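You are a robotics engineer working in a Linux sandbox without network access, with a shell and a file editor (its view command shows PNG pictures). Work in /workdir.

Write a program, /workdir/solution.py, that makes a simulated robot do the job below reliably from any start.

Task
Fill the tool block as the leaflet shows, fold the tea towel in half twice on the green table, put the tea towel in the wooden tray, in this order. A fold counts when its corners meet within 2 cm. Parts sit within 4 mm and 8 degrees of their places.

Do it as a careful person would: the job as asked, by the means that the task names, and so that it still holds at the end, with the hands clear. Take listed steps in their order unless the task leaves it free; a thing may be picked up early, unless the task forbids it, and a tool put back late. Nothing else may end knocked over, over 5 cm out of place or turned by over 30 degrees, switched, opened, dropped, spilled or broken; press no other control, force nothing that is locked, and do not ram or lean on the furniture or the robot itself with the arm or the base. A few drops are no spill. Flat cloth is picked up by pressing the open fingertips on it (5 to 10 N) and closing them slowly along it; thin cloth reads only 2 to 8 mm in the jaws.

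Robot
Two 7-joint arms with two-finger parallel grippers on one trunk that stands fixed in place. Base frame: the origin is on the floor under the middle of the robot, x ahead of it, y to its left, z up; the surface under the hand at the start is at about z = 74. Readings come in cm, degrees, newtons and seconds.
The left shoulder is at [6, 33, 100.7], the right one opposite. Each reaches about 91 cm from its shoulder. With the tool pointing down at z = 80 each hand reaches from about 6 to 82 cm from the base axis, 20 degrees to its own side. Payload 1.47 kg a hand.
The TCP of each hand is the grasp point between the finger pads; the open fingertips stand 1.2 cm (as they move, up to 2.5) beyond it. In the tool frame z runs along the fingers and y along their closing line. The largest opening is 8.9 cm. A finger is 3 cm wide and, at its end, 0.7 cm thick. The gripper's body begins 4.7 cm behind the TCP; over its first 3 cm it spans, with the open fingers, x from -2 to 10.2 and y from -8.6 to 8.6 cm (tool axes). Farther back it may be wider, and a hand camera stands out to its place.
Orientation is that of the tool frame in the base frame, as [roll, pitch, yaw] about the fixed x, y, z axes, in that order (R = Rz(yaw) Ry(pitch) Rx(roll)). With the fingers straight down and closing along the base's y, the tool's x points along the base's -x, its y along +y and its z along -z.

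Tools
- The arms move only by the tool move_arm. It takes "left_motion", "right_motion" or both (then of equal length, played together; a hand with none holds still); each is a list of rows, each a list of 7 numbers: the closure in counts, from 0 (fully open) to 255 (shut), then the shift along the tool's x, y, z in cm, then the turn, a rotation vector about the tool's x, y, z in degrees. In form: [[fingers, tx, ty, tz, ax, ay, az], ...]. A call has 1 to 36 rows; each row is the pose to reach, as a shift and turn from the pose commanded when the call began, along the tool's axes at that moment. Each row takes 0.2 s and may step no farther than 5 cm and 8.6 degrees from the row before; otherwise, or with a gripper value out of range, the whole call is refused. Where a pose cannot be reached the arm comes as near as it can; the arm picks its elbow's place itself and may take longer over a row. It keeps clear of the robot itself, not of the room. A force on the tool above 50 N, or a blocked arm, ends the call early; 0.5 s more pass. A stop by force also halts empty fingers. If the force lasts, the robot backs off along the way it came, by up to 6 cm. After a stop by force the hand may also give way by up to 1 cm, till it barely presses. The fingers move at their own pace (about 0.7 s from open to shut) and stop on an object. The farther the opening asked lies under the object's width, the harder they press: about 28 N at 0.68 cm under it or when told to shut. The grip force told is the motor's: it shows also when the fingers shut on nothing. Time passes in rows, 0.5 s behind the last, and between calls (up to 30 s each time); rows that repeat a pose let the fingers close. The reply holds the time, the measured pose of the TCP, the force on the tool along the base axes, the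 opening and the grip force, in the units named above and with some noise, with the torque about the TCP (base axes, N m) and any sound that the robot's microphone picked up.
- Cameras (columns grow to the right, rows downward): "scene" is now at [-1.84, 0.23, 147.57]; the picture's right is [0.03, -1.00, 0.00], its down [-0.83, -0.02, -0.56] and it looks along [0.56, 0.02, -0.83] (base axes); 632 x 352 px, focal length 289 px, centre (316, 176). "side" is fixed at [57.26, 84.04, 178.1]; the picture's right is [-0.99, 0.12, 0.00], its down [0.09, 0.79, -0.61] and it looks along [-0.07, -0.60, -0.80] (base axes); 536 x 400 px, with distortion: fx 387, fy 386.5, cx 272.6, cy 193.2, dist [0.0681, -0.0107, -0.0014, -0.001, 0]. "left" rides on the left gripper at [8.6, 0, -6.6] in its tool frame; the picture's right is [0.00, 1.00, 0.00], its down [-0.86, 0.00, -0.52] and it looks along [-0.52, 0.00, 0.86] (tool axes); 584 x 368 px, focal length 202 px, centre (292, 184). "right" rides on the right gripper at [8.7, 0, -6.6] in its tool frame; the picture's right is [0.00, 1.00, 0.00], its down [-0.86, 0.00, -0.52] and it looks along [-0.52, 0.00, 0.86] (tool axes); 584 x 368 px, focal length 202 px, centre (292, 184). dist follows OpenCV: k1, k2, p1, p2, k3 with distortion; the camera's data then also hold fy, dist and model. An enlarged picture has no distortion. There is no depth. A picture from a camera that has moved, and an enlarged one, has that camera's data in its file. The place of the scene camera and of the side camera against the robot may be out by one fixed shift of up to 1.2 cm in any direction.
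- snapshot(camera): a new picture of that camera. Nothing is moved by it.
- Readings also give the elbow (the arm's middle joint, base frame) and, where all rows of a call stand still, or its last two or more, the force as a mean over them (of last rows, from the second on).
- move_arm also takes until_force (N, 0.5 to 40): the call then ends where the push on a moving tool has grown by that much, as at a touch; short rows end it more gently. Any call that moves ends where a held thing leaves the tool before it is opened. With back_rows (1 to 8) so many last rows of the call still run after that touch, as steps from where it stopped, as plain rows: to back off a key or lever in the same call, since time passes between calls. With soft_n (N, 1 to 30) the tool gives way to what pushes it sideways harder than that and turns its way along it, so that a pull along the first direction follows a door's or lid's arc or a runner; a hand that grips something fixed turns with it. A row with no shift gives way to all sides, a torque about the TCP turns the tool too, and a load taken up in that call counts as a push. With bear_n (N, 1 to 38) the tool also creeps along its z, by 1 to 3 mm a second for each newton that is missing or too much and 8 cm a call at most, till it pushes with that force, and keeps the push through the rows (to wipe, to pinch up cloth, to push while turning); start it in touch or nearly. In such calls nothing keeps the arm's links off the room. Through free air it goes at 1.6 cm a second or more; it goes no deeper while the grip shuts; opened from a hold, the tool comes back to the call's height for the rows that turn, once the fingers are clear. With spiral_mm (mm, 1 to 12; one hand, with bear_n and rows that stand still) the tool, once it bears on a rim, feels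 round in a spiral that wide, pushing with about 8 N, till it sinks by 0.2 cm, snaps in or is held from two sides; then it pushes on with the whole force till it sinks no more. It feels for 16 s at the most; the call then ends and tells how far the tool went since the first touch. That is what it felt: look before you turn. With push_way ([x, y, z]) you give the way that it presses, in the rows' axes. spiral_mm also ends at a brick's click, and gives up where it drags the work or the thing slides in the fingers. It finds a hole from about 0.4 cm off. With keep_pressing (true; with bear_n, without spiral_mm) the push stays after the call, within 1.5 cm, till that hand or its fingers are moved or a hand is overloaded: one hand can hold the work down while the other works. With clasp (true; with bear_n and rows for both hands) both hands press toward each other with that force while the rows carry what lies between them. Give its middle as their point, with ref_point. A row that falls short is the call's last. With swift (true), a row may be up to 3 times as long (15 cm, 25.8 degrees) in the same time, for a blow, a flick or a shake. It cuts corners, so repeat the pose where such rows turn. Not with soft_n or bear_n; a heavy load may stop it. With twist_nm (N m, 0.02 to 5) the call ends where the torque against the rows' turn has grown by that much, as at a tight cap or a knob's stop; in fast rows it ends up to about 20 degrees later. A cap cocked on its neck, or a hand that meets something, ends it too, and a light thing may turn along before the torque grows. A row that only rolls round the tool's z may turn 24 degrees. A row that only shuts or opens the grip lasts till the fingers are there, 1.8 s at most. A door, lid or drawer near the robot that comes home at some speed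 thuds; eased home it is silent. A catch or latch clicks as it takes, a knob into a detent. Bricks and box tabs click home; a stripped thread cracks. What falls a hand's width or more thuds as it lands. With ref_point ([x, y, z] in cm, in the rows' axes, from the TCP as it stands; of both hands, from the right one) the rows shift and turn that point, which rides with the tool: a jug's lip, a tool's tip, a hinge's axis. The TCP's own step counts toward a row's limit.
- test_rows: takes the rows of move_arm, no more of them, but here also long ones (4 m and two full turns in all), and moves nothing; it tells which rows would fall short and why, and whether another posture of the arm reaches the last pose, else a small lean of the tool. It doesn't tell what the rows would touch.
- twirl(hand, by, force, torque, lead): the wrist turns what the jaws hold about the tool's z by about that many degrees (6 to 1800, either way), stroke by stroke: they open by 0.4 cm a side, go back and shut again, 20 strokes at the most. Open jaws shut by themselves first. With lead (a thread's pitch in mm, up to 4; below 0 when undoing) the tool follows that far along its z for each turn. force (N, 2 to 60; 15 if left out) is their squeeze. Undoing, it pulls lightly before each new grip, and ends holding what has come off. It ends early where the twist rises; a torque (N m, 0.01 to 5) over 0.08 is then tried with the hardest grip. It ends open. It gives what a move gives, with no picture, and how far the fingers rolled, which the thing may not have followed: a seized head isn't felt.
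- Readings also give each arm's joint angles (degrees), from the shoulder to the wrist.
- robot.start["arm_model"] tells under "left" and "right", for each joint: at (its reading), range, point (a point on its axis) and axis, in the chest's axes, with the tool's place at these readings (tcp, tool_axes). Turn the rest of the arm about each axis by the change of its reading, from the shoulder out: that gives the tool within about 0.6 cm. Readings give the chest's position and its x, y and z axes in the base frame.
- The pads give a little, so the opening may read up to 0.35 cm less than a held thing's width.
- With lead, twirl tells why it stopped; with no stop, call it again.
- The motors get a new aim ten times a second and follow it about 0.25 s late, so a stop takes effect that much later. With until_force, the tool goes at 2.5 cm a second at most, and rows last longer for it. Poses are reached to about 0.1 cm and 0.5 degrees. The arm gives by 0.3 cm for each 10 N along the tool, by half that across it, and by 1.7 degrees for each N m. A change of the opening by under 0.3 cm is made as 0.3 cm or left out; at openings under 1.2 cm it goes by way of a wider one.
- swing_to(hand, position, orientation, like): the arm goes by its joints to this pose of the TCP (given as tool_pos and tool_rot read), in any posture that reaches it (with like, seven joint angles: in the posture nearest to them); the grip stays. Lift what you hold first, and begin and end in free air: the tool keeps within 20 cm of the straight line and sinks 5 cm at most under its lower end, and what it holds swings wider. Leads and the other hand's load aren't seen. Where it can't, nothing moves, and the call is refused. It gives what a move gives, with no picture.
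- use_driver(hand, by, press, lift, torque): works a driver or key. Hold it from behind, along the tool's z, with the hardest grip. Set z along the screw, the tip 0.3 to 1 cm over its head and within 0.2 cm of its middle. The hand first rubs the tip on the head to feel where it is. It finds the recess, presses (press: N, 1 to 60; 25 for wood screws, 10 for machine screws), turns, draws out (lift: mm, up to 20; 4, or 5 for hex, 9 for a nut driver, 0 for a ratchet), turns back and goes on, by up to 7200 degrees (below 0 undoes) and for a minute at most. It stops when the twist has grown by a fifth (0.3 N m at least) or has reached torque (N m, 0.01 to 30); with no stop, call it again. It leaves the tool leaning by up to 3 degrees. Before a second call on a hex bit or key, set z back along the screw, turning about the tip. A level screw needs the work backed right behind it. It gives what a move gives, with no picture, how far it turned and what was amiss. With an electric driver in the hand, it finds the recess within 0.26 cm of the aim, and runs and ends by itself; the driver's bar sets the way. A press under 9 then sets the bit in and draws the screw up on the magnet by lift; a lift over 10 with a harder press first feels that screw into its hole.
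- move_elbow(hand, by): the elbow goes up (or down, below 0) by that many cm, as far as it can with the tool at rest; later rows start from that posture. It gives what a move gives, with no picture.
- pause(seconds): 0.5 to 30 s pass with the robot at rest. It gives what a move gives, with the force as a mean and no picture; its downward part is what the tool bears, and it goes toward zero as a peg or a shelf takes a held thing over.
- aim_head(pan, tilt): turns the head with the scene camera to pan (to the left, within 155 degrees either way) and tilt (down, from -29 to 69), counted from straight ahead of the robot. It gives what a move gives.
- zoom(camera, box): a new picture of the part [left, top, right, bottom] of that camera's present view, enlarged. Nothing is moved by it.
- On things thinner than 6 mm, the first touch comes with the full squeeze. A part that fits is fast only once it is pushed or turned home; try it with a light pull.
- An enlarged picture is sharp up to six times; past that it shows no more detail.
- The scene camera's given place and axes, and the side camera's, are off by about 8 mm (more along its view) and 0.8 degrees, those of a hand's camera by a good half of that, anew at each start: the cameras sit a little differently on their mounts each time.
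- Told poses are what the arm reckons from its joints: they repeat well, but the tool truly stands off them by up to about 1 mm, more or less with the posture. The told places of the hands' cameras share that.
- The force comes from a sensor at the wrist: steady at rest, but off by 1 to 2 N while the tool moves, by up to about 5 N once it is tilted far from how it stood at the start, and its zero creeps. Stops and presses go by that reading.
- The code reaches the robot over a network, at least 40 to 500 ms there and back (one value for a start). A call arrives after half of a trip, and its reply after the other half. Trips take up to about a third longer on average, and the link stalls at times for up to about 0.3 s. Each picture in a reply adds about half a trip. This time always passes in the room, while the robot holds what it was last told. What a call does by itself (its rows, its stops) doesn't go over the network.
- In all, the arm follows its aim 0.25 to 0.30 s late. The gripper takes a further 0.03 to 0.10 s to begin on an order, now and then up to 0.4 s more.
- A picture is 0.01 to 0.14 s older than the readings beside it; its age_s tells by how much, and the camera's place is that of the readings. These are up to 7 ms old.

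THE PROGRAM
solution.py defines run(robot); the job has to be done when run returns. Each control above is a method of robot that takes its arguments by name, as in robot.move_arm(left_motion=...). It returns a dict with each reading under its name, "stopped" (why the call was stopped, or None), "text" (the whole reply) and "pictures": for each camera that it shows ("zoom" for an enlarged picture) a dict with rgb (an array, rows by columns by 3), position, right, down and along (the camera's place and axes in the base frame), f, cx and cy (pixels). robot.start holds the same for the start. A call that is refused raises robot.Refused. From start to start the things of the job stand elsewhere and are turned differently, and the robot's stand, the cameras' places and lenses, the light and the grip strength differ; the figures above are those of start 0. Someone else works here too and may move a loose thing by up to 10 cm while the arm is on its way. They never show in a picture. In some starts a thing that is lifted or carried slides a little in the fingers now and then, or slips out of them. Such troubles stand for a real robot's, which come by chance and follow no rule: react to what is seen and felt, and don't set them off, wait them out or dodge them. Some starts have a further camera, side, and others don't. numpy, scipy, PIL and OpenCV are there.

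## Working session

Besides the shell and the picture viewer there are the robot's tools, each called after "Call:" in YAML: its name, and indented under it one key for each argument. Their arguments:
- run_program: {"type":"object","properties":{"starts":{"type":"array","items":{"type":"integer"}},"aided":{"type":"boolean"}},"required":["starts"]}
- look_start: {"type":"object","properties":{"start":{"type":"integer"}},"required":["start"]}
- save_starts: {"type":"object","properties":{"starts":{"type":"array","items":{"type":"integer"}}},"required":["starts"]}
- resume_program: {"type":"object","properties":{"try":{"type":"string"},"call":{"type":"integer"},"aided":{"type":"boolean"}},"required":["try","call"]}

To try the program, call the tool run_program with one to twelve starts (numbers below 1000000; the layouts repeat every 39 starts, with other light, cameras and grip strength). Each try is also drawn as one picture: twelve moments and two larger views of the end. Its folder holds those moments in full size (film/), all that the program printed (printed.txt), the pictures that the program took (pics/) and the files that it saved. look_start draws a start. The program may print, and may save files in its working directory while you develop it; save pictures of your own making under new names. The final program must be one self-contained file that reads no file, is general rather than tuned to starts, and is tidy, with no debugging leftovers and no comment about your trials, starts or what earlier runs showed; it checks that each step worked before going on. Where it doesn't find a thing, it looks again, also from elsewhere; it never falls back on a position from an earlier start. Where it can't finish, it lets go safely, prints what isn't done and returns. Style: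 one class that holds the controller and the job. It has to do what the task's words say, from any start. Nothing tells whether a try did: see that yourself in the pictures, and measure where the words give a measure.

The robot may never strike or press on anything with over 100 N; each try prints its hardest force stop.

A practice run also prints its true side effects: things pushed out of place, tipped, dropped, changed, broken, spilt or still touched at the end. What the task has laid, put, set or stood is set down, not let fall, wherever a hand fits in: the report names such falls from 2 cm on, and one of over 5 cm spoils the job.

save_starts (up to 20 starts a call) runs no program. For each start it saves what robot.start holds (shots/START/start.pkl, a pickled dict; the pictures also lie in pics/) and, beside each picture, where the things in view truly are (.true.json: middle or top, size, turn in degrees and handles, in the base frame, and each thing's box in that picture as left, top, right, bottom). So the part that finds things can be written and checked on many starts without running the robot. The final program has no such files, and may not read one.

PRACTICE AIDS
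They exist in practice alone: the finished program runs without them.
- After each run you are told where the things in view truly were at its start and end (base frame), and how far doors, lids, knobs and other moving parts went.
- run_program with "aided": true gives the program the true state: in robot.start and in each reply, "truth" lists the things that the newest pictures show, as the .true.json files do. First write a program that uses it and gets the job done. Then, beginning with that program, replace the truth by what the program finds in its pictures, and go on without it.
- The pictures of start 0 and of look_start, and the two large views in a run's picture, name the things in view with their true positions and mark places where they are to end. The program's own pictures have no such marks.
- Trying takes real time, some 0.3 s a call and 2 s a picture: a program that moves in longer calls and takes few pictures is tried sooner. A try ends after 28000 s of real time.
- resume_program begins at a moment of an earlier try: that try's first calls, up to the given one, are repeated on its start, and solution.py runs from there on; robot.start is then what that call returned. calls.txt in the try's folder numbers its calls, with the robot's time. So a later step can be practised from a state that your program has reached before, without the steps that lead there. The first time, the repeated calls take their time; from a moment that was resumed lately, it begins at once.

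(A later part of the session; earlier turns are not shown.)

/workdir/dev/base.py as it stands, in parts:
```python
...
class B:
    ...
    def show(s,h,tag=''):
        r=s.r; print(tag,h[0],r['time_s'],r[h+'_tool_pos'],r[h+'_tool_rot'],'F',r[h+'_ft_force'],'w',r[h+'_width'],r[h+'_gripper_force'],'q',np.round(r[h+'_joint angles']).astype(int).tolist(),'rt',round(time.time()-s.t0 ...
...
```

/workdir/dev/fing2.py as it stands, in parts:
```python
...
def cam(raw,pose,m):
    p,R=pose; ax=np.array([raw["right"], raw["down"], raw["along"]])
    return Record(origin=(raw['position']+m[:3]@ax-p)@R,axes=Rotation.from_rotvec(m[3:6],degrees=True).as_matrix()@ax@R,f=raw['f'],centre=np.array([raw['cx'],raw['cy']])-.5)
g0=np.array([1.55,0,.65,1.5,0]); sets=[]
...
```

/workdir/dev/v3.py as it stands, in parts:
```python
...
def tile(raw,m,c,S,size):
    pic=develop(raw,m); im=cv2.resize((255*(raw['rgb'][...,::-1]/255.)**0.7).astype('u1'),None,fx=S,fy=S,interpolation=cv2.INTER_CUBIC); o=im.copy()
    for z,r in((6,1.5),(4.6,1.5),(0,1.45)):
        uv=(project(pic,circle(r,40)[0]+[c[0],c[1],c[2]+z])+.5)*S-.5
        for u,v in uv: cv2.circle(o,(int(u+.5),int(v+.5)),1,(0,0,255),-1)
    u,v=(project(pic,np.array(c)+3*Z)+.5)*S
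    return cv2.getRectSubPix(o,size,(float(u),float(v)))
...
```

View /workdir/view/a.png

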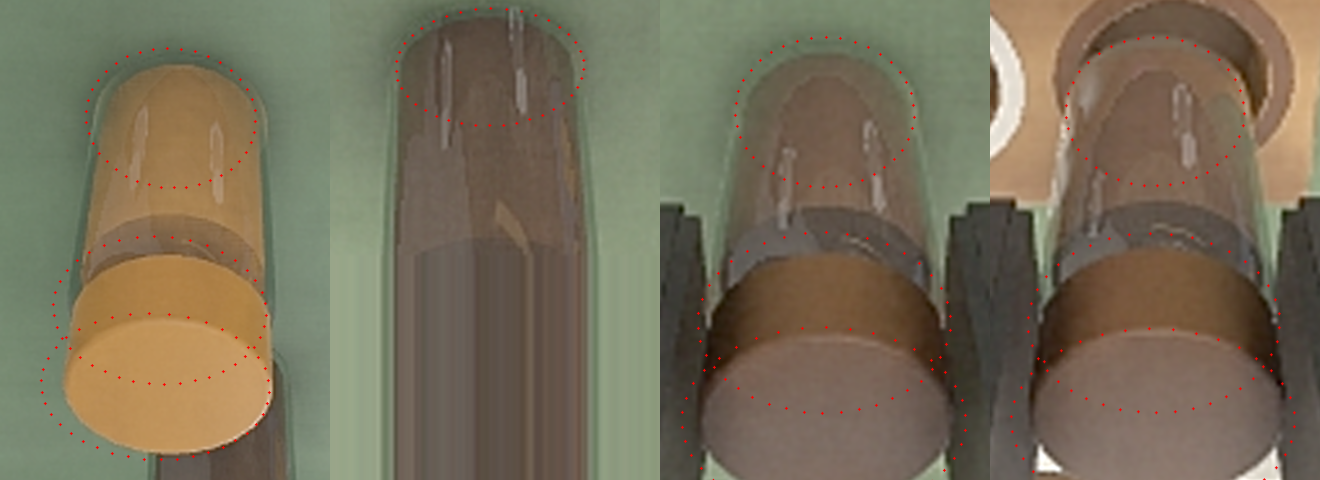

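```bash
cd /workdir; cat > src/a_head.py <<'E'
"""Fill the tool block, fold the tea towel twice and lay it in the wooden tray.

Lengths are in cm and angles in degrees (joint angles in radians). Places are in the base frame,
unless they are said to be in the hand's frame or in a thing's own. A hand pose is a pair
(position, rotation matrix); the pose of a thing that stands on the table is (x, y, yaw).
"""
from functools import lru_cache
from itertools import product
from types import SimpleNamespace as Record

import cv2
import numpy as np
from scipy import ndimage
from scipy.optimize import least_squares
from scipy.spatial.transform import Rotation

X, Y, Z = np.eye(3)
DOWN = np.diag([-1.0, 1.0, -1.0])
HANDS = ("left", "right")
FULL_OPENING = 8.9
TABLE = 74.0
TABLE_SIZE = (78.0, 118.0)

# The leaflet: each part goes into the hole with the ring of its own colour. First the tools,
# handle down and flat heads in line with the row, then the vials, cap up.
TOOLS = {"red": "spade", "blue": "rake", "yellow": "tamper", "purple": "brush", "pink": "dibber"}
VIALS = {"grey": "gravel vial", "orange": "sand vial", "black": "charcoal vial",
         "white": "chalk vial", "brown": "bark vial"}
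FLAT_HEADS = ("red", "blue", "purple")
TOOL = Record(radius=0.75, length=15.2, handle=8.5, hole_depth=3.2, ring=1.385, row=2.65)
VIAL = Record(radius=1.5, length=6.0, cap_radius=1.35, cap=1.2, hole_depth=1.6, ring=2.09, row=-1.75)
KIND = {**dict.fromkeys(TOOLS, TOOL), **dict.fromkeys(VIALS, VIAL)}
BLOCK_SIZE = np.array([24.0, 9.2, 4.0])
HOLES = {colour: np.array([4.7 * (i % 5 - 2), kind.row, BLOCK_SIZE[2]])
         for i, (colour, kind) in enumerate(KIND.items())}
LEAFLET_SIZE = np.array([19.3, 42.0, 26.5])
TRAY_SIZE = np.array([26.0, 20.0, 2.8])
TRAY_FLOOR = 0.5

# Colours, with the table's green as the white balance: hue (None for greys) and its tolerance,
# range of saturation, range of log brightness against the table nearby.
COLOURS = {
    "green": (-131, 30, (0.13, 0.6), (-1.2, 0.6)),
    "red": (-5, 15, (0.44, 3.0), (-1.8, 0.7)),
    "blue": (126, 22, (0.28, 3.0), (-1.8, 0.8)),
    "yellow": (-79, 9, (0.50, 3.0), (-1.0, 0.9)),
    "purple": (62, 19, (0.28, 3.0), (-1.8, 0.8)),
    "pink": (25, 15, (0.22, 0.9), (-0.9, 1.0)),
    "orange": (-61, 10, (0.50, 1.8), (-0.6, 0.8)),
    "brown": (-36, 16, (0.20, 0.9), (-1.4, 0.08)),
    "grey": (None, 0, (-1, 0.11), (-0.25, 0.48)),
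    "white": (None, 0, (-1, 0.11), (0.48, 2.0)),
    "black": (None, 0, (-1, 0.16), (-4.0, -0.25)),
    "wood": (-55, 14, (0.24, 0.9), (-1.3, 0.7)),
    "paper": (None, 0, (-1, 0.15), (0.0, 2.0)),
    "stripe": (-6, 26, (0.08, 1.0), (-0.6, 1.0)),
}
NEUTRAL = np.array([0.19, 0.22], np.float32)

# Views from above share one grid over everything within reach: rows along x, columns along y.
CELL = 0.25
GRID = np.stack(np.meshgrid(np.arange(15, 115, CELL), np.arange(-85, 75, CELL), indexing="ij"), axis=-1)
E
cat > src/b_geo.py <<'E'


# ------------------------------------------------------------------------------------- geometry

def unit(v):
    v = np.asarray(v, float)
    return v / (np.linalg.norm(v, axis=-1, keepdims=True) + 1e-12)


def norm(v):
    return float(np.linalg.norm(v))


def turn(axis, degrees):
    return Rotation.from_rotvec(unit(axis) * np.radians(degrees)).as_matrix()


def turn_between(a, b):
    """The rotation vector (radians, base axes) that takes orientation a to b."""
    return cv2.Rodrigues(b @ a.T)[0].ravel()


def heading(v):
    return float(np.degrees(np.arctan2(v[1], v[0])))


def wrap(angle, period=360):
    return (angle + period / 2) % period - period / 2


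def hand_axes(yaw, lean=0.0):
    """Fingers down; at yaw 0 the camera is on the robot's side, and the wrist leans its way."""
    return turn(Z, yaw) @ turn(Y, -lean) @ DOWN


def shifted(pose, shift):
    return pose[0] + shift, pose[1]


def between(a, b, step, degrees, count=None):
    """Poses on the straight way from a (left out) to b."""
    spin = turn_between(a[1], b[1])
    count = count or int(max(norm(b[0] - a[0]) / step, np.degrees(norm(spin)) / degrees)) + 1
    return [(a[0] + (b[0] - a[0]) * t, cv2.Rodrigues(spin * t)[0] @ a[1])
            for t in np.arange(1, count + 1) / count]


def place(pose, own):
    """Points of a thing that stands on the table, from its own frame to the base frame."""
    return np.asarray(own, float) @ turn(Z, pose[2]).T + [pose[0], pose[1], TABLE]


def within_footprint(pose, size, points, margin=0.0):
    own = (np.asarray(points)[..., :2] - pose[:2]) @ turn(Z, pose[2])[:2, :2]
    return (abs(own) < size[:2] / 2 + margin).all(axis=-1)


def box_corners(size):
    return np.array(list(product((-0.5, 0.5), (-0.5, 0.5), (0, 1)))) * size


def solid(centre, axes, half, margin=0.0, round_=False):
    """An obstacle: a box, or a cylinder about its third axis."""
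    return Record(centre=np.asarray(centre, float), axes=axes, half=np.asarray(half, float),
                  margin=margin, round=round_)


def distance_to(body, points):
    own = abs((points - body.centre) @ body.axes)
    if body.round:
        out = np.stack([np.hypot(own[..., 0], own[..., 1]), own[..., 2]], axis=-1) - body.half[1:]
    else:
        out = own - body.half
    return np.linalg.norm(np.maximum(out, 0), axis=-1) + np.minimum(out.max(axis=-1), 0) - body.margin


def frame_along(axis):
    """Axes whose third is the given one and whose first is level."""
    flat = unit(np.cross(axis, Z)) if abs(axis[2]) < 0.99 else unit(np.cross(Y, axis))
    return np.stack([flat, np.cross(axis, flat), axis], axis=1)


def part_solids(colour, foot, frame, margin=0.0):
    kind, axis = KIND[colour], frame[:, 2]
    if kind is VIAL:
        spans = [(0, kind.length - kind.cap, kind.radius, None), (0, kind.length, kind.cap_radius, None)]
    else:
        head = (1.2, 0.35) if colour in FLAT_HEADS else (0.7, None)
        spans = [(0, kind.handle, kind.radius, None), (kind.handle, 12, 0.4, None), (11.6, kind.length, *head)]
    return [solid(foot + axis * (a + b) / 2, frame, (r, thick or r, (b - a) / 2), margin, thick is None)
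            for a, b, r, thick in spans]


def fingertip(width):
    """How far the fingertips stand beyond the TCP at this opening."""
    return np.sqrt(5.5 ** 2 - (np.clip(width, 0, FULL_OPENING) / 2 - 0.85) ** 2) - 3.02


@lru_cache(maxsize=None)
def hand_pieces(width):
    """Points on the hand's convex pieces, in its own frame; the last three are its camera."""
    t, w = fingertip(width), width / 2
    wide, bend = 5.5 + 0.35 * width, t - 7 - 0.11 * width
    finger = [((-1.55, 1.55, w, w + 0.7, t), (-1.6, 1.6, w, w + 0.7, t - 4.3)),
              ((-1.0, 1.0, w + 0.7, w + 1.3, t - 0.9), (-1.0, 1.0, w + 0.7, w + 1.3, t - 4.3)),
              ((-1.5, 1.5, w + 0.5, w + 1.7, t - 3.7), (-1.5, 1.5, w + 0.5, w + 2.0, t - 5.1)),
              ((-1.5, 1.5, w + 0.5, w + 2.0, t - 5.1), (-1.5, 1.5, 1.3, 2.7, -7.6)),
              ((-0.7, 0.7, w + 0.8, w + 2.0, t - 4.1), (-0.7, 0.7, wide - 1.8, wide, bend)),
              ((-0.7, 0.7, wide - 1.8, wide, bend), (-0.7, 0.7, 3.0, 5.2, -9.0))]
    shapes = [[(x0, x1, side * y0, side * y1, z) for x0, x1, y0, y1, z in piece]
              for side in (-1, 1) for piece in finger]
    shapes += [((-2.4, 2.4, -5.2, 5.2, -4.7), (-3.7, 3.7, -5.0, 5.0, -15.0)),
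               ((-3.8, 3.8, -5.3, 5.3, -15.0), (-3.8, 3.8, -5.3, 5.3, -18.0)),
               ((9.0, 10.2, -1.5, 1.5, -6.1), (7.2, 11.2, -1.5, 1.5, -8.0)),
               ((7.2, 11.2, -1.5, 1.5, -8.0), (8.2, 9.4, -1.5, 1.5, -10.1)),
               ((7.6, 9.2, -0.6, 0.6, -8.6), (2.8, 4.4, -0.6, 0.6, -12.3))]
    pieces = []
    for ends in shapes:
        corners = np.array([[[(x, y, e[4]) for x in e[:2]] for y in e[2:4]] for e in ends])
        counts = [int(np.linalg.norm(np.diff(corners, axis=k), axis=-1).max() / 0.9) + 2 for k in range(3)]
        points = ndimage.zoom(corners, [n / 2 for n in counts] + [1], order=1, mode="nearest")
        shell = np.ones(counts, bool)
        shell[1:-1, 1:-1, 1:-1] = False
        pieces.append(points[shell])
    return pieces


def finger_outline(width):
    """The edges of the fingertips that a hand's camera sees against the background."""
    t, rows = fingertip(width), []
    lines = (((1.0, 0, t), (-1.0, 0, t), (0, -1, 0), 10),
             ((-1.49, 0, t - 0.6), (-1.49, 0, t - 2.8), (0, -1, 0), 10),
             ((1.54, 0.7, t - 1.1), (1.54, 0.7, t - 0.5), (0, 1, 0), 6),
             ((1.54, 0.58, t - 0.1), (1.54, 0.38, t - 0.1), (1, 0, 1), 5))
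    for side, (a, b, out, count) in product((-1, 1), lines):
        for point in np.linspace(a, b, count) + Y * width / 2:
            rows.append(np.array([point, unit(np.subtract(b, a)), out]) * (1, side, 1))
    return np.moveaxis(rows, 1, 0)


def arc_outline(centre, frame, radius, angles, bulge=0.0):
    """Points, tangents and outward ways of an arc about the frame's third axis."""
    a = np.radians(angles)[:, None]
    out = np.cos(a) * frame[:, 0] + np.sin(a) * frame[:, 1]
    return np.array([centre + radius * out, np.cross(frame[:, 2], out), out + bulge * frame[:, 2]])


def cylinder_outline(eye, foot, axis, radius, length, sides, ends=(0.0, 0.0), span=70):
    """A cylinder's outline from eye: its sides at the given heights, then both its ends."""
    height = (eye - foot) @ axis
    toward = eye - foot - height * axis
    frame = np.stack([unit(toward), np.cross(axis, unit(toward)), axis], axis=1)
    graze = np.degrees(np.arccos(min(1.0, radius / max(norm(toward), 1e-6))))
    rim = arc_outline(foot, frame, radius, np.array([-graze, graze]))
    pieces = [np.array([rim[0] + s * axis, [axis, axis], rim[2]]) for s in sides]
    for level, way, chamfer in ((0.0, -1, ends[0]), (length, 1, ends[1])):
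        middle = 180 if (height - level) * way > 0 else 0
        angles = middle + np.linspace(-span, span, 15)
        pieces.append(arc_outline(foot + level * axis, frame, radius - chamfer, angles, way))
    return np.concatenate(pieces, axis=1)


# ------------------------------------------------------------------------------------- pictures

def develop(raw, mount, balance=None):
    """A picture with its camera corrected by mount, and its hue, saturation and brightness."""
    axes = np.array([raw["right"], raw["down"], raw["along"]], float)
    pic = Record(origin=np.array(raw["position"]) + mount[:3] @ axes, f=raw["f"], maps={}, views={},
                 axes=Rotation.from_rotvec(mount[3:], degrees=True).as_matrix() @ axes,
                 centre=np.array([raw["cx"], raw["cy"]]) - 0.5)
    pic.rgb = cv2.GaussianBlur(raw["rgb"].astype(np.float32), (0, 0), 0.6) + 2
    pic.free = np.ones(pic.rgb.shape[:2], np.float32)
    r, g, b = np.moveaxis(pic.rgb, 2, 0)
    green = (g > 1.08 * r) & (g > 1.12 * b) & (r > 0.7 * b) & (g > 35)
    if green.mean() > 0.05 or (balance is None and green.any()):
        balance = np.median(pic.rgb[green], axis=0)
    pic.balance = np.array([90.0, 105.0, 80.0]) if balance is None else balance
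    pic.log = np.log(pic.rgb / pic.balance).astype(np.float32)
    chroma = pic.log[..., [0, 2]] - pic.log[..., 1:2] - NEUTRAL
    pic.hue = np.degrees(np.arctan2(chroma[..., 1], chroma[..., 0]))
    pic.saturation = np.linalg.norm(chroma, axis=2)
    level = pic.log.mean(axis=2)
    lit = (green & (level > -0.7)).astype(np.float32)
    total, weight = (cv2.GaussianBlur(m[::8, ::8], (0, 0), min(pic.f / 70, 12)) for m in (level * lit, lit))
    pic.brightness = level - cv2.resize(total / (weight + 0.01), level.shape[::-1])
    return pic


def project(pic, points):
    d = (np.asarray(points, float) - pic.origin) @ pic.axes.T
    return pic.centre + pic.f * d[..., :2] / np.maximum(d[..., 2:], 0.01)


def sample(image, pixels):
    """Bilinear samples of an image at an array of pixel places; 0 outside it."""
    flat = np.clip(pixels.reshape(-1, 2), -9999, 9999).astype(np.float32)
    count = len(flat)
    flat = np.vstack([flat, np.zeros((1024 - count % 1024, 2), np.float32)]).reshape(-1, 1024, 2)
    out = cv2.remap(image, flat, None, cv2.INTER_LINEAR).reshape((-1,) + image.shape[2:])
    return out[:count].reshape(pixels.shape[:-1] + image.shape[2:])


def colour_map(pic, name):
    """How well each pixel matches a colour, from 0 to 1."""
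    def within(value, limits, soft):
        return np.clip(0.5 + np.minimum(value - limits[0], limits[1] - value) / soft, 0, 1)

    if name not in pic.maps:
        hue, spread, saturation, brightness = COLOURS[name]
        match = within(pic.saturation, saturation, 0.08) * within(pic.brightness, brightness, 0.2)
        if hue is not None:
            match *= within(wrap(pic.hue - hue), (-spread, spread), 0.6 * spread)
        pic.maps[name] = match.astype(np.float32)
    return pic.maps[name]


def silhouette(pic, points, grow=0.0):
    """The pixels that a convex body covers, grown by so many cm."""
    mask = np.zeros(pic.free.shape, np.uint8)
    depth = (points - pic.origin) @ pic.axes[2]
    if (depth > 1.5).sum() > 2:
        pixels = np.clip(project(pic, points[depth > 1.5]), -5000, 5000)
        hull = cv2.convexHull(np.round(pixels).astype(np.int32))
        cv2.fillConvexPoly(mask, hull, 1)
        cv2.polylines(mask, [hull], True, 1, int(min(2 * grow * pic.f / depth[depth > 1.5].mean(), 200)) + 1)
    return mask


def top_view(pic, image, height):
    """An image of the picture's size, laid out on GRID as if it all were at one height."""
    if height not in pic.views:
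        pic.views[height] = project(pic, np.dstack([GRID, np.full(GRID.shape[:2], TABLE + height)]))
    return sample(image, pic.views[height])


def blobs(mask, least_area):
    """The connected areas of a mask on GRID, largest first, each as its points."""
    count, labels, stats, _ = cv2.connectedComponentsWithStats(mask.astype(np.uint8))
    order = sorted(range(1, count), key=lambda k: -stats[k, 4])
    return [GRID[labels == k] for k in order if stats[k, 4] * CELL ** 2 >= least_area]


def bounding_box(points):
    """The least rectangle round the points: (x, y, heading of its long side), length, width."""
    (x, y), (a, b), angle = cv2.minAreaRect(points.astype(np.float32))
    return np.array([x, y, angle if a >= b else angle - 90]), max(a, b) + CELL, min(a, b) + CELL


def outline_pixels(pic, outline):
    """Where an outline's points lie in the picture, and the outward normals there."""
    points, tangents, outward = outline
    pixels = project(pic, points)
    along = unit(project(pic, points + 0.01 * tangents) - pixels)
    normal = np.stack([-along[..., 1], along[..., 0]], axis=-1)
    sign = np.sign(((project(pic, points + 0.01 * outward) - pixels) * normal).sum(axis=-1))
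    return pixels, normal * sign[..., None]


def fit_outline(pic, model, start, spread, reaches, inside, prior=None):
    """Fits the outline model(x) to the picture's edges, looking less far for them each round.

    inside(pixels) tells how much those pixels look like the thing, and x is expected within
    spread of the prior. Returns x and, for each of the outline's points, whether an edge is there.
    """
    x, spread = np.array(start, float), np.array(spread, float)
    prior = x.copy() if prior is None else prior
    for reach in reaches:
        outline = model(x)
        pixels, normal = outline_pixels(pic, outline)
        scale = pic.f / np.maximum((outline[0] - pic.origin) @ pic.axes[2], 1)
        half = np.maximum(reach * scale, 2.0)
        steps = np.linspace(-1, 1, int(np.clip(4 * half.max(), 9, 61))) * half[:, None]
        spots = pixels[:, None] + steps[..., None] * normal[:, None]
        side = normal[:, None] * np.clip(pic.f / 500, 0.8, 2.0)
        slope, jump = (np.linalg.norm(sample(image, spots + side) - sample(image, spots - side), axis=2)
                       for image in (pic.rgb, pic.log))
        look = inside(spots - 2.2 * side) * (1 - 0.8 * inside(spots + 2.2 * side))
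        free = np.minimum(sample(pic.free, spots + 3 * side), sample(pic.free, spots - 3 * side))
        score = slope * np.sqrt(look) * ((jump > 0.1) & (look > 0.25) & (free > 0.99))
        rows, best = np.arange(len(pixels)), np.clip(score.argmax(axis=1), 1, steps.shape[1] - 2)
        a, b, c = (slope[rows, best + k] for k in (-1, 0, 1))
        offset = np.clip(0.5 * (a - c) / np.minimum(a - 2 * b + c, -1e-6), -1.5, 1.5)
        edge = pixels + (steps[rows, best] + offset * (steps[:, 1] - steps[:, 0]))[:, None] * normal
        found, noise = score[rows, best] > 0, np.maximum(0.4, 0.12 * half)

        def misses(v):
            return ((project(pic, model(v)[0]) - edge) * normal).sum(axis=1) / noise

        def residuals(step):
            m = misses(x + step * spread)[found]
            return np.r_[np.sign(m) * np.sqrt(np.log1p(m ** 2)), (x - prior) / spread + step]

        x = x + spread * least_squares(residuals, np.zeros(len(x)), max_nfev=12).x
    return x, found & (abs(misses(x)) < 2.5)


def fit_mount(pic, hand_pose, width):
    """How the hand's camera sits off its told place, from the fingers in its picture."""
    own = finger_outline(width)
    outline = own @ hand_pose[1].T
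    outline[0] += hand_pose[0]
    dark = np.clip((-0.3 - pic.log.mean(axis=2)) / 0.2, 0, 1) * (pic.saturation < 0.22)

    def model(x):
        spin = pic.axes.T @ Rotation.from_rotvec(x[3:], degrees=True).as_matrix() @ pic.axes
        return (outline[0] - pic.origin - x[:3] @ pic.axes) @ spin.T + pic.origin, outline[1], outline[2]

    shifts = np.array(list(product(*[np.arange(-r, r, 0.12) for r in (1.1, 1.1, 1.7)])))
    pixels = project(pic, outline[0] - (shifts @ pic.axes)[:, None])
    step = outline_pixels(pic, outline)[1] * pic.f / 80
    score = (sample(dark, pixels - step) - sample(dark, pixels + step)).mean(axis=1)
    x, found = fit_outline(pic, model, np.r_[shifts[score.argmax()], 0, 0, 0], (0.3, 0.3, 0.5, 0.08, 0.08, 0.3),
                           (0.2, 0.1, 0.05), lambda p: sample(dark, p), np.zeros(6))
    return x if score.max() > 0.55 and found.mean() > 0.65 else None
E
cat > src/c_find.py <<'E'


# ------------------------------------------------------------------------------- finding things

def find_table(pic):
    """The table's near edge (x) and right edge (y); None for one that the picture doesn't show."""
    free = top_view(pic, pic.free, 0.0) > 0.99
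    green = ndimage.binary_opening((top_view(pic, colour_map(pic, "green"), 0.0) > 0.5) & free, iterations=2)
    edges = []
    for axis, places in ((1, GRID[:, 0, 0]), (0, GRID[0, :, 1])):
        count, seen = green.sum(axis=axis), free.sum(axis=axis)
        first = int(np.argmax(count * CELL > 12))
        beyond = np.take(free, max(first - 8, 0), axis=1 - axis) & np.take(green, first + 2, axis=1 - axis, mode="clip")
        edges.append(places[first] - CELL / 2 if first > 8 and beyond.sum() * CELL > 8 else None)
    return edges


def leaflet_points():
    depth, width, height = LEAFLET_SIZE
    return np.array([(x * depth / 2, y * width / 2, (1 - abs(x)) * height) for x in (-1, 0, 1) for y in (-1, 1)])


def find_leaflet(pic, near_edge):
    """The pose of the leaflet, which stands like a roof, by the rim of its front."""
    depth, width, height = LEAFLET_SIZE

    def front(y, up):
        return -depth / 2 * (1 - up / height), y, up

    across, ups = np.linspace(-20, 20, 13), np.linspace(1.5, 11, 6)
    inner = np.array([front(y, 0.5) for y in across] + [front(s * 20.6, z) for s in (-1, 1) for z in ups])
    outer = np.array([(-depth / 2 - 0.7, y, 0) for y in across] + [front(s * 21.6, z) for s in (-1, 1) for z in ups])
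    paper = colour_map(pic, "paper")
    middle, best = np.array([near_edge + 54, 22, 0]), 0
    for spans, step, blur in (((22, 34, 30), (1.2, 1.5, 4), 0.8), ((1.6, 2.4, 5), (0.2, 0.3, 0.7), 0.2)):
        soft = cv2.GaussianBlur(paper, (0, 0), blur * pic.f / 50)
        xs, ys, yaws = (m + np.arange(-r, r + 0.01, s) for m, r, s in zip(middle, spans, step))
        spots, best = np.array(list(product(xs, ys, [0.0])))[:, None], -1
        for yaw in yaws:
            a, b = (project(pic, place((0, 0, yaw), own) + spots) for own in (inner, outer))
            seen = (sample(pic.free, a) > 0.99) & (sample(pic.free, b) > 0.99)
            score = ((sample(soft, a) - sample(soft, b)) * seen).mean(axis=1)
            if score.max() > best:
                best, middle = score.max(), np.r_[spots[score.argmax(), 0, :2], yaw]
    face = project(pic, place(middle, [front(y, z) for y in across for z in (2, 5, 8, 11)]))
    seen = sample(pic.free, face) > 0.99
    if seen.sum() < 15 or sample(colour_map(pic, "green"), face)[seen].mean() > 0.15:
        return None, 0
    return (middle, best) if best > 0.3 else (None, 0)


def search_block(pic):
    """The rough pose of the block anywhere in the picture, by its rings."""
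    wood = top_view(pic, colour_map(pic, "wood") * pic.free, BLOCK_SIZE[2])
    cells = np.argwhere(cv2.blur(wood, (28, 28))[::2, ::2] > 0.22) * 2
    if not len(cells):
        return None
    responses = {}
    for colour in (*TOOLS, "white"):
        radius = np.hypot(*np.mgrid[-12:13, -12:13]) * CELL - (KIND[colour].ring - 0.25)
        ring, round_it = abs(radius) < 0.3, abs(radius - 0.85) < 0.3
        view = top_view(pic, colour_map(pic, colour) * pic.free, BLOCK_SIZE[2])
        response = cv2.filter2D(view, -1, ring / ring.sum() - round_it / round_it.sum())
        responses[colour] = ndimage.maximum_filter(np.clip(response, 0, 0.5), 3)
    best, pose = 0.9, None
    for yaw in range(0, 360, 3):
        score = 0
        for colour, response in responses.items():
            spots = cells + (turn(Z, yaw) @ HOLES[colour])[:2] / CELL
            score = score + sample(response, spots[:, ::-1])
        if score.max() > best:
            best, pose = score.max(), np.r_[GRID[tuple(cells[score.argmax()])], yaw]
    return pose


def fit_block(pic, pose, reaches=(0.6, 0.3, 0.12, 0.06)):
    """The block's pose and its height error from its rings; None where too few of them fit."""
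    angles = np.arange(0, 360, 10)
    own = np.concatenate([arc_outline(HOLES[c], np.eye(3), KIND[c].ring, angles) for c in KIND], axis=1)
    other = 0.5 * (1 - colour_map(pic, "wood")) * (1 - colour_map(pic, "green"))
    maps = [np.maximum(colour_map(pic, colour), other) for colour in KIND]

    def model(x):
        outline = own @ turn(Z, x[2]).T
        outline[0] += (x[0], x[1], TABLE + x[3])
        return outline

    def inside(pixels):
        return np.concatenate([sample(m, p) for m, p in zip(maps, np.split(pixels, len(maps)))])

    x, found = fit_outline(pic, model, np.r_[pose[:3], 0], (0.5, 0.5, 3, 0.15), reaches, inside)
    shown = sample(pic.free, project(pic, model(x)[0])) > 0.99
    rings = found.reshape(len(KIND), -1).sum(axis=1)
    band = [sample(colour_map(pic, c), project(pic, place(x, arc_outline(
        HOLES[c], np.eye(3), KIND[c].ring - 0.2, angles)[0]))).mean() for c in (*TOOLS, "white")]
    good = (rings >= 12).sum() >= 3 and found.sum() > 0.3 * shown.sum() and sum(b > 0.2 for b in band) >= 2
    return x if good else None


def find_tray(pic, block):
    wood = top_view(pic, colour_map(pic, "wood") * pic.free, TRAY_SIZE[2] / 2) > 0.5
    if block is not None:
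        wood &= ~within_footprint(block, BLOCK_SIZE, GRID, 2.0)
    for points in blobs(ndimage.binary_opening(ndimage.binary_closing(wood, iterations=2), iterations=5), 350):
        pose, length, width = bounding_box(points)
        if -1 < length - TRAY_SIZE[0] < 4 and -1 < width - TRAY_SIZE[1] < 4:
            return pose
    return None


def find_tool(pic, colour, allowed):
    """A lying tool as (foot, axis), from its handle and the stem that leaves it."""
    match = colour_map(pic, colour)
    mask = ndimage.binary_closing(top_view(pic, match * pic.free, TOOL.radius) > 0.4, iterations=2)
    for points in blobs(ndimage.binary_opening(mask), 6.0)[:6]:
        pose, length, width = bounding_box(points)
        if not (6.8 < length < 11.5 and 0.9 < width < 3.4 and allowed(pose[:2])):
            continue

        def handle(x):
            axis = turn(Z, x[2]) @ X
            return np.array([x[0], x[1], TABLE + TOOL.radius]) - axis * TOOL.handle / 2, axis

        def model(x):
            return cylinder_outline(pic.origin, *handle(x), TOOL.radius, TOOL.handle, np.linspace(0.5, 8, 16))

        x, found = fit_outline(pic, model, pose, (0.5, 0.5, 5), (0.6, 0.25, 0.1), lambda p: sample(match, p))
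        if found[:32].mean() < 0.5 or found[32:].mean() < 0.15:
            continue
        stems = []
        for yaw in (x[2], x[2] + 180):
            foot, axis = handle(np.r_[x[:2], yaw])
            line = foot + np.linspace(9.3, 11.2, 8)[:, None] * axis
            middle, left, right = (sample(pic.log, project(pic, line + k * np.cross(Z, axis))) for k in (0, -0.55, 0.55))
            contrast = np.minimum(np.linalg.norm(middle - left, axis=1), np.linalg.norm(middle - right, axis=1))
            head = project(pic, foot + np.linspace(12, 13.6, 5)[:, None] * axis)
            shown = sample(pic.free, project(pic, line)) > 0.99
            stems.append(np.median(contrast * shown) * (1.2 - sample(colour_map(pic, "green"), head).mean()))
        if max(stems) > 0.06 and max(stems) > 2 * min(stems):
            return handle(np.r_[x[:2], x[2] + 180 * np.argmax(stems)])
    return None


def cap_outline(eye, foot, axis):
    cap = foot + axis * (VIAL.length - VIAL.cap)
    return cylinder_outline(eye, cap, axis, VIAL.cap_radius, VIAL.cap, (0.3, 0.6, 0.9), span=85)


def find_vials(pic, colours, allowed, ground):
    """The feet of the standing vials of these colours; ground tells which pixels are open table."""
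    seen = []
    for colour in VIALS:
        match = colour_map(pic, colour) * pic.free
        view = cv2.blur(top_view(pic, match, VIAL.length), (7, 7))
        spots = GRID[view > 0.45]
        spots = spots[allowed(spots)]
        if not len(spots):
            continue
        feet = np.c_[spots, np.full(len(spots), TABLE)]
        away = unit((feet - pic.origin) * (1, 1, 0))
        frames = np.stack([away, np.cross(Z, away), np.tile(Z, (len(away), 1))], axis=1)

        def mean(image, own):
            return sample(image, project(pic, feet[:, None] + np.array(own, float) @ frames)).mean(axis=1)

        top = [(0, 0, 6), (1, 0, 6), (-1, 0, 6), (0, 1, 6), (0, -1, 6), (-1.35, 0, 5.4)]
        rim = [(2.0, 0, 6), (1.4, 1.4, 6), (1.4, -1.4, 6), (0, 2, 6), (0, -2, 6)]
        body = [(-1.3, y, z) for y in (-0.4, 0.4) for z in (0.8, 2, 3.2)]
        around = [(0, y, z) for y in (-2.2, 2.2) for z in (0.3, 3, 5.5)] + [(-2.4, y, 0) for y in (-1, 0, 1)]
        score = (mean(match, top) * (1 - 0.7 * mean(match, rim)) * (1 - 0.8 * mean(colour_map(pic, "green"), body))
                 * np.minimum(1, 0.1 + 1.5 * mean(ground, around)) * (1 - 0.7 * mean(match, around)))
        for _ in range(3):
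            best = score.argmax()
            if score[best] > 0.35:
                seen.append((score[best], colour, feet[best]))
            score[np.linalg.norm(feet - feet[best], axis=1) < 2.5] = 0
    found, taken = {}, []
    for _, colour, foot in sorted(seen, key=lambda item: -item[0]):
        if colour in found or any(norm(foot - other) < 2.5 for other in taken):
            continue
        like = np.maximum(colour_map(pic, colour), 0.6 * (1 - colour_map(pic, "green")))
        x, edges = fit_outline(pic, lambda x: cap_outline(pic.origin, np.r_[x, TABLE], Z), foot[:2],
                               (0.5, 0.5), (0.5, 0.2, 0.1), lambda p: sample(like, p))
        if edges[-15:].mean() > 0.55 and edges.mean() > 0.45:
            found[colour] = np.r_[x, TABLE]
            taken.append(found[colour])
    return {colour: foot for colour, foot in found.items() if colour in colours}
E
cat > dev/evalfind.py <<'E'
import pickle,sys,time,json
exec(''.join(open(f'src/{f}.py').read() for f in('a_head','b_geo','c_find')))
np.set_printoptions(precision=2,suppress=True,linewidth=200)
T=pickle.load(open('dev/truth.pkl','rb'))
LEN={'spade':15.2,'rake':14.2,'tamper':14.2,'brush':14.8,'dibber':15.0}
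from collections import defaultdict
E=defaultdict(list); tm=defaultdict(float)
def timed(f,*a):
    t=time.time(); r=f(*a); tm[f.__name__]+=time.time()-t; return r
for i in range(40):
    s=pickle.load(open(f'shots/{i}/start.pkl','rb')); t=T[i]; out=[]
    for h in HANDS:
        pose=(np.array(s[h+'_tool_pos']),Rotation.from_euler('xyz',s[h+'_tool_rot'],degrees=True).as_matrix())
        m=timed(fit_mount,develop(s['pictures'][h],np.zeros(6)),pose,s[h+'_width'])
        if m is None: print(i,h,'no mount'); continue
        pic=timed(develop,s['pictures'][h],m)
        for piece in hand_pieces(8.9)[:-3]: pic.free*=1-silhouette(pic,pose[0]+piece@pose[1].T,0.15)
        tb=t['green table_top']['top']; e=timed(find_table,pic)
        for k,v,tr in(('near',e[0],tb[0]-39),('right',e[1],tb[1]-59)):
            if v is not None: E[k].append([v-tr]); out+=[f'{h} {k} {v-tr:.1f}'] if abs(v-tr)>1.2 else []
        lf,sc=timed(find_leaflet,pic,tb[0]-39)
        if lf is not None:
            E['leafscore'].append([sc])
            if 'tool block leaflet' in t:
                L=t['tool block leaflet']; E['leaf'].append(lf-[*L['centre'][:2],L['yaw']+90]); out.append(f'{h} leaf {E["leaf"][-1]} {sc:.2f}')
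        b=timed(search_block,pic); b=b if b is None else timed(fit_block,pic,b)
        B=t['tool block']; bt=np.array([*B['centre'][:2],B['yaw']])
        if b is not None:
            d=np.r_[b[:2]-bt[:2],wrap(b[2]-bt[2]),b[3]]; E['block'+h].append(d); out+=[f'{h} block {d}'] if norm(d[:2])>.8 or abs(d[2])>2 else []
        elif h=='left': out.append('no block')
        tr=timed(find_tray,pic,b); W=t['wooden tray_top']
        if tr is not None: d=np.r_[tr[:2]-W['top'][:2],wrap(tr[2]-W['yaw']-90,180)]; E['tray'].append(d); out+=[f'{h} tray {d}'] if norm(d[:2])>1 else []
        def allowed(p):
            p=np.asarray(p); ok=within_footprint(np.array([tb[0],tb[1],0]),np.array(TABLE_SIZE),p)&~within_footprint(bt,BLOCK_SIZE,p,.5)&~within_footprint(np.array([*W['top'][:2],W['yaw']+90]),TRAY_SIZE,p,.5)
            return ok if lf is None else ok&~within_footprint(lf,LEAFLET_SIZE,p,.3)
        for c,n in TOOLS.items():
            r=timed(find_tool,pic,c,allowed); q=t['little '+n]
            if r is None: out+=[f'no {n}'] if h=='left' else []; continue
            d=np.r_[(r[0]+r[1]*LEN[n]/2-q['centre'])[:2],wrap(heading(r[1])+90-q['yaw'])]; E['tool'+h].append(d); out+=[f'{h} {n} {d}'] if norm(d[:2])>.9 or abs(d[2])>3 else []
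        V=timed(find_vials,pic,VIALS,allowed,colour_map(pic,'green'))
        for c,f in V.items():
            d=(f-t[VIALS[c]]['centre'])[:2]; E['vial'+h].append(d); E[c].append(d); out+=[f'{h} {c} {d}'] if norm(d)>1.2 else []
    if out: print(i,'; '.join(out))
for k,v in E.items(): v=np.array(v); print(k,len(v),np.median(v,0),np.percentile(abs(v),90,axis=0))
print({k:round(v/80,3) for k,v in tm.items()})
E
time python3 dev/evalfind.py
```

```text
0 left near -1.4; left tray [ 0.66  0.95 -0.41]; right spade [   0.35   -5.44 -179.22]
1 left leaf [ 0.4  0.3 -1.4] 0.58; right right -1.6; right leaf [ 0.8 -1.2 -1.4] 0.52
2 no block; no brush; left white [-15.56  11.26]
3 no block; right right -2.1; right block [ 0.4  -0.99 -1.19 -0.29]; right tray [ 0.64 -1.19 -0.69]
4 left right -1.6; left leaf [ 0.5 -0.3  0.2] 0.88; no rake; left grey [-35.73   9.38]; right right -1.6; right leaf [0.1 3.6 0.2] 0.47
7 left right 3.9
9 left right -1.9
10 left right 19.4; left leaf [-0.   4.3 -0.5] 0.44; no spade; no rake; no brush; right right -1.4; right leaf [ 0.2 -1.4 -0.3] 0.48
11 left right 9.4; left leaf [ 0.4  4.6 -0.7] 0.43; no rake; right near -1.4; right leaf [-0.2 -0.8  0. ] 0.41; right block [-0.29 -0.2  -4.26 -0.2 ]
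13 left white [-27.55  24.55]
14 left leaf [-0.3  0.1 -0.4] 0.64; right leaf [ 0.1 -1.1 -0.4] 0.55
15 left near -1.4; left block [ 0.05 -0.08 -2.91 -0.41]; right black [ -7.77 -12.24]
16 left near -1.6; right white [-10.3  -41.72]
17 right brown [15.3  22.09]
18 left right 9.9; left leaf [-0.1 -0.1  0.2] 0.73; no rake; right leaf [-0.1 -0.7  0.2] 0.60
19 left right -2.9; left block [ 0.93 -0.16  1.36 -0.24]; right right -1.4
20 left right -2.4; left leaf [ 0.4 -0.5 -0.1] 0.71; left white [-25.33  17.87]
21 left right 7.6; left leaf [-0.1 -0.3  0. ] 0.61; no rake; right right -1.6; right leaf [-0.1 -1.5 -0.2] 0.38; right tray [ 0.39 -0.94 -0.97]; right grey [-12.95 -16.67]
22 left near -1.6; left right -1.4; no brush; left grey [-26.04  26.02]; right right -1.4; right tray [ 0.39 -0.94 -0.21]; right brown [33.86 15.48]
23 left right -2.1; left leaf [ 0.4 -0.3 -1.1] 0.81; no rake; right leaf [ 0.  -0.9 -0.4] 0.51
24 left grey [-11.66   0.43]; right near -1.4
25 left right -3.1; left block [ 15.41 -21.58 160.54  -0.16]; left grey [-11.3   31.89]; right near -1.6; right tray [0.98 0.67 0.47]; right brown [0.74 1.94]; right white [2.79 4.17]
26 left right 8.6; left leaf [ 0.2 -0.1  0.2] 0.60; no rake; right leaf [-0.2 -0.7  0.2] 0.51
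27 left right -1.9
28 left grey [ -0.19 -19.92]
29 left right -1.4
30 left block [ 0.4   0.29 -2.22 -0.31]; left white [-23.   18.1]
31 left right 3.9; left leaf [ 0.3 -0.5 -0.2] 0.68; no rake; right right -1.4; right leaf [-0.3 -0.8 -0.2] 0.50
32 left white [-17.89  12.12]
33 left right -1.9
35 left white [-17.6   14.04]; left brown [11.91 23.38]; right near -1.4
36 right block [ 0.48  1.09  0.81 -0.22]; right tray [ 0.9  -0.52 -0.34]
38 left right 1.4
39 left near -1.4; right right -1.4; right tray [ 0.17 -1.   -0.56]
near 24 [-1.12] [1.55]
right 80 [-0.62] [2.9]
leafscore 77 [0.54] [0.68]
blockleft 38 [ 0.14 -0.04 -0.08 -0.14] [0.69 0.33 1.45 0.34]
tray 41 [ 0.39 -0.47 -0.09] [0.68 0.94 0.75]
toolleft 188 [ 0.06  0.   -0.04] [0.29 0.28 0.84]
vialleft 136 [-0.11  0.07] [0.6  0.76]
white 59 [-0.1   0.04] [11.36 11.44]
grey 55 [-0.04 -0.02] [0.65 0.5 ]
brown 62 [-0.11  0.03] [0.56 0.64]
black 58 [-0.18 -0.  ] [0.53 0.66]
blockright 34 [ 0.09  0.09 -0.04 -0.11] [0.38 0.37 1.12 0.32]
toolright 111 [ 0.08 -0.1  -0.26] [0.36 0.56 0.98]
vialright 156 [-0.1  -0.07] [0.54 0.52]
orange 58 [-0.07 -0.05] [0.43 0.48]
leaf 21 [ 0.1 -0.5 -0.2] [0.4 3.6 1.1]
{'fit_mount': 0.087, 'develop': 0.013, 'find_table': 0.023, 'find_leaflet': 0.095, 'search_block': 0.174, 'fit_block': 0.039, 'find_tray': 0.028, 'find_tool': 0.227, 'find_vials': 0.216}
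real	1m14.496s
user	1m13.569s
sys	0m2.924s
```

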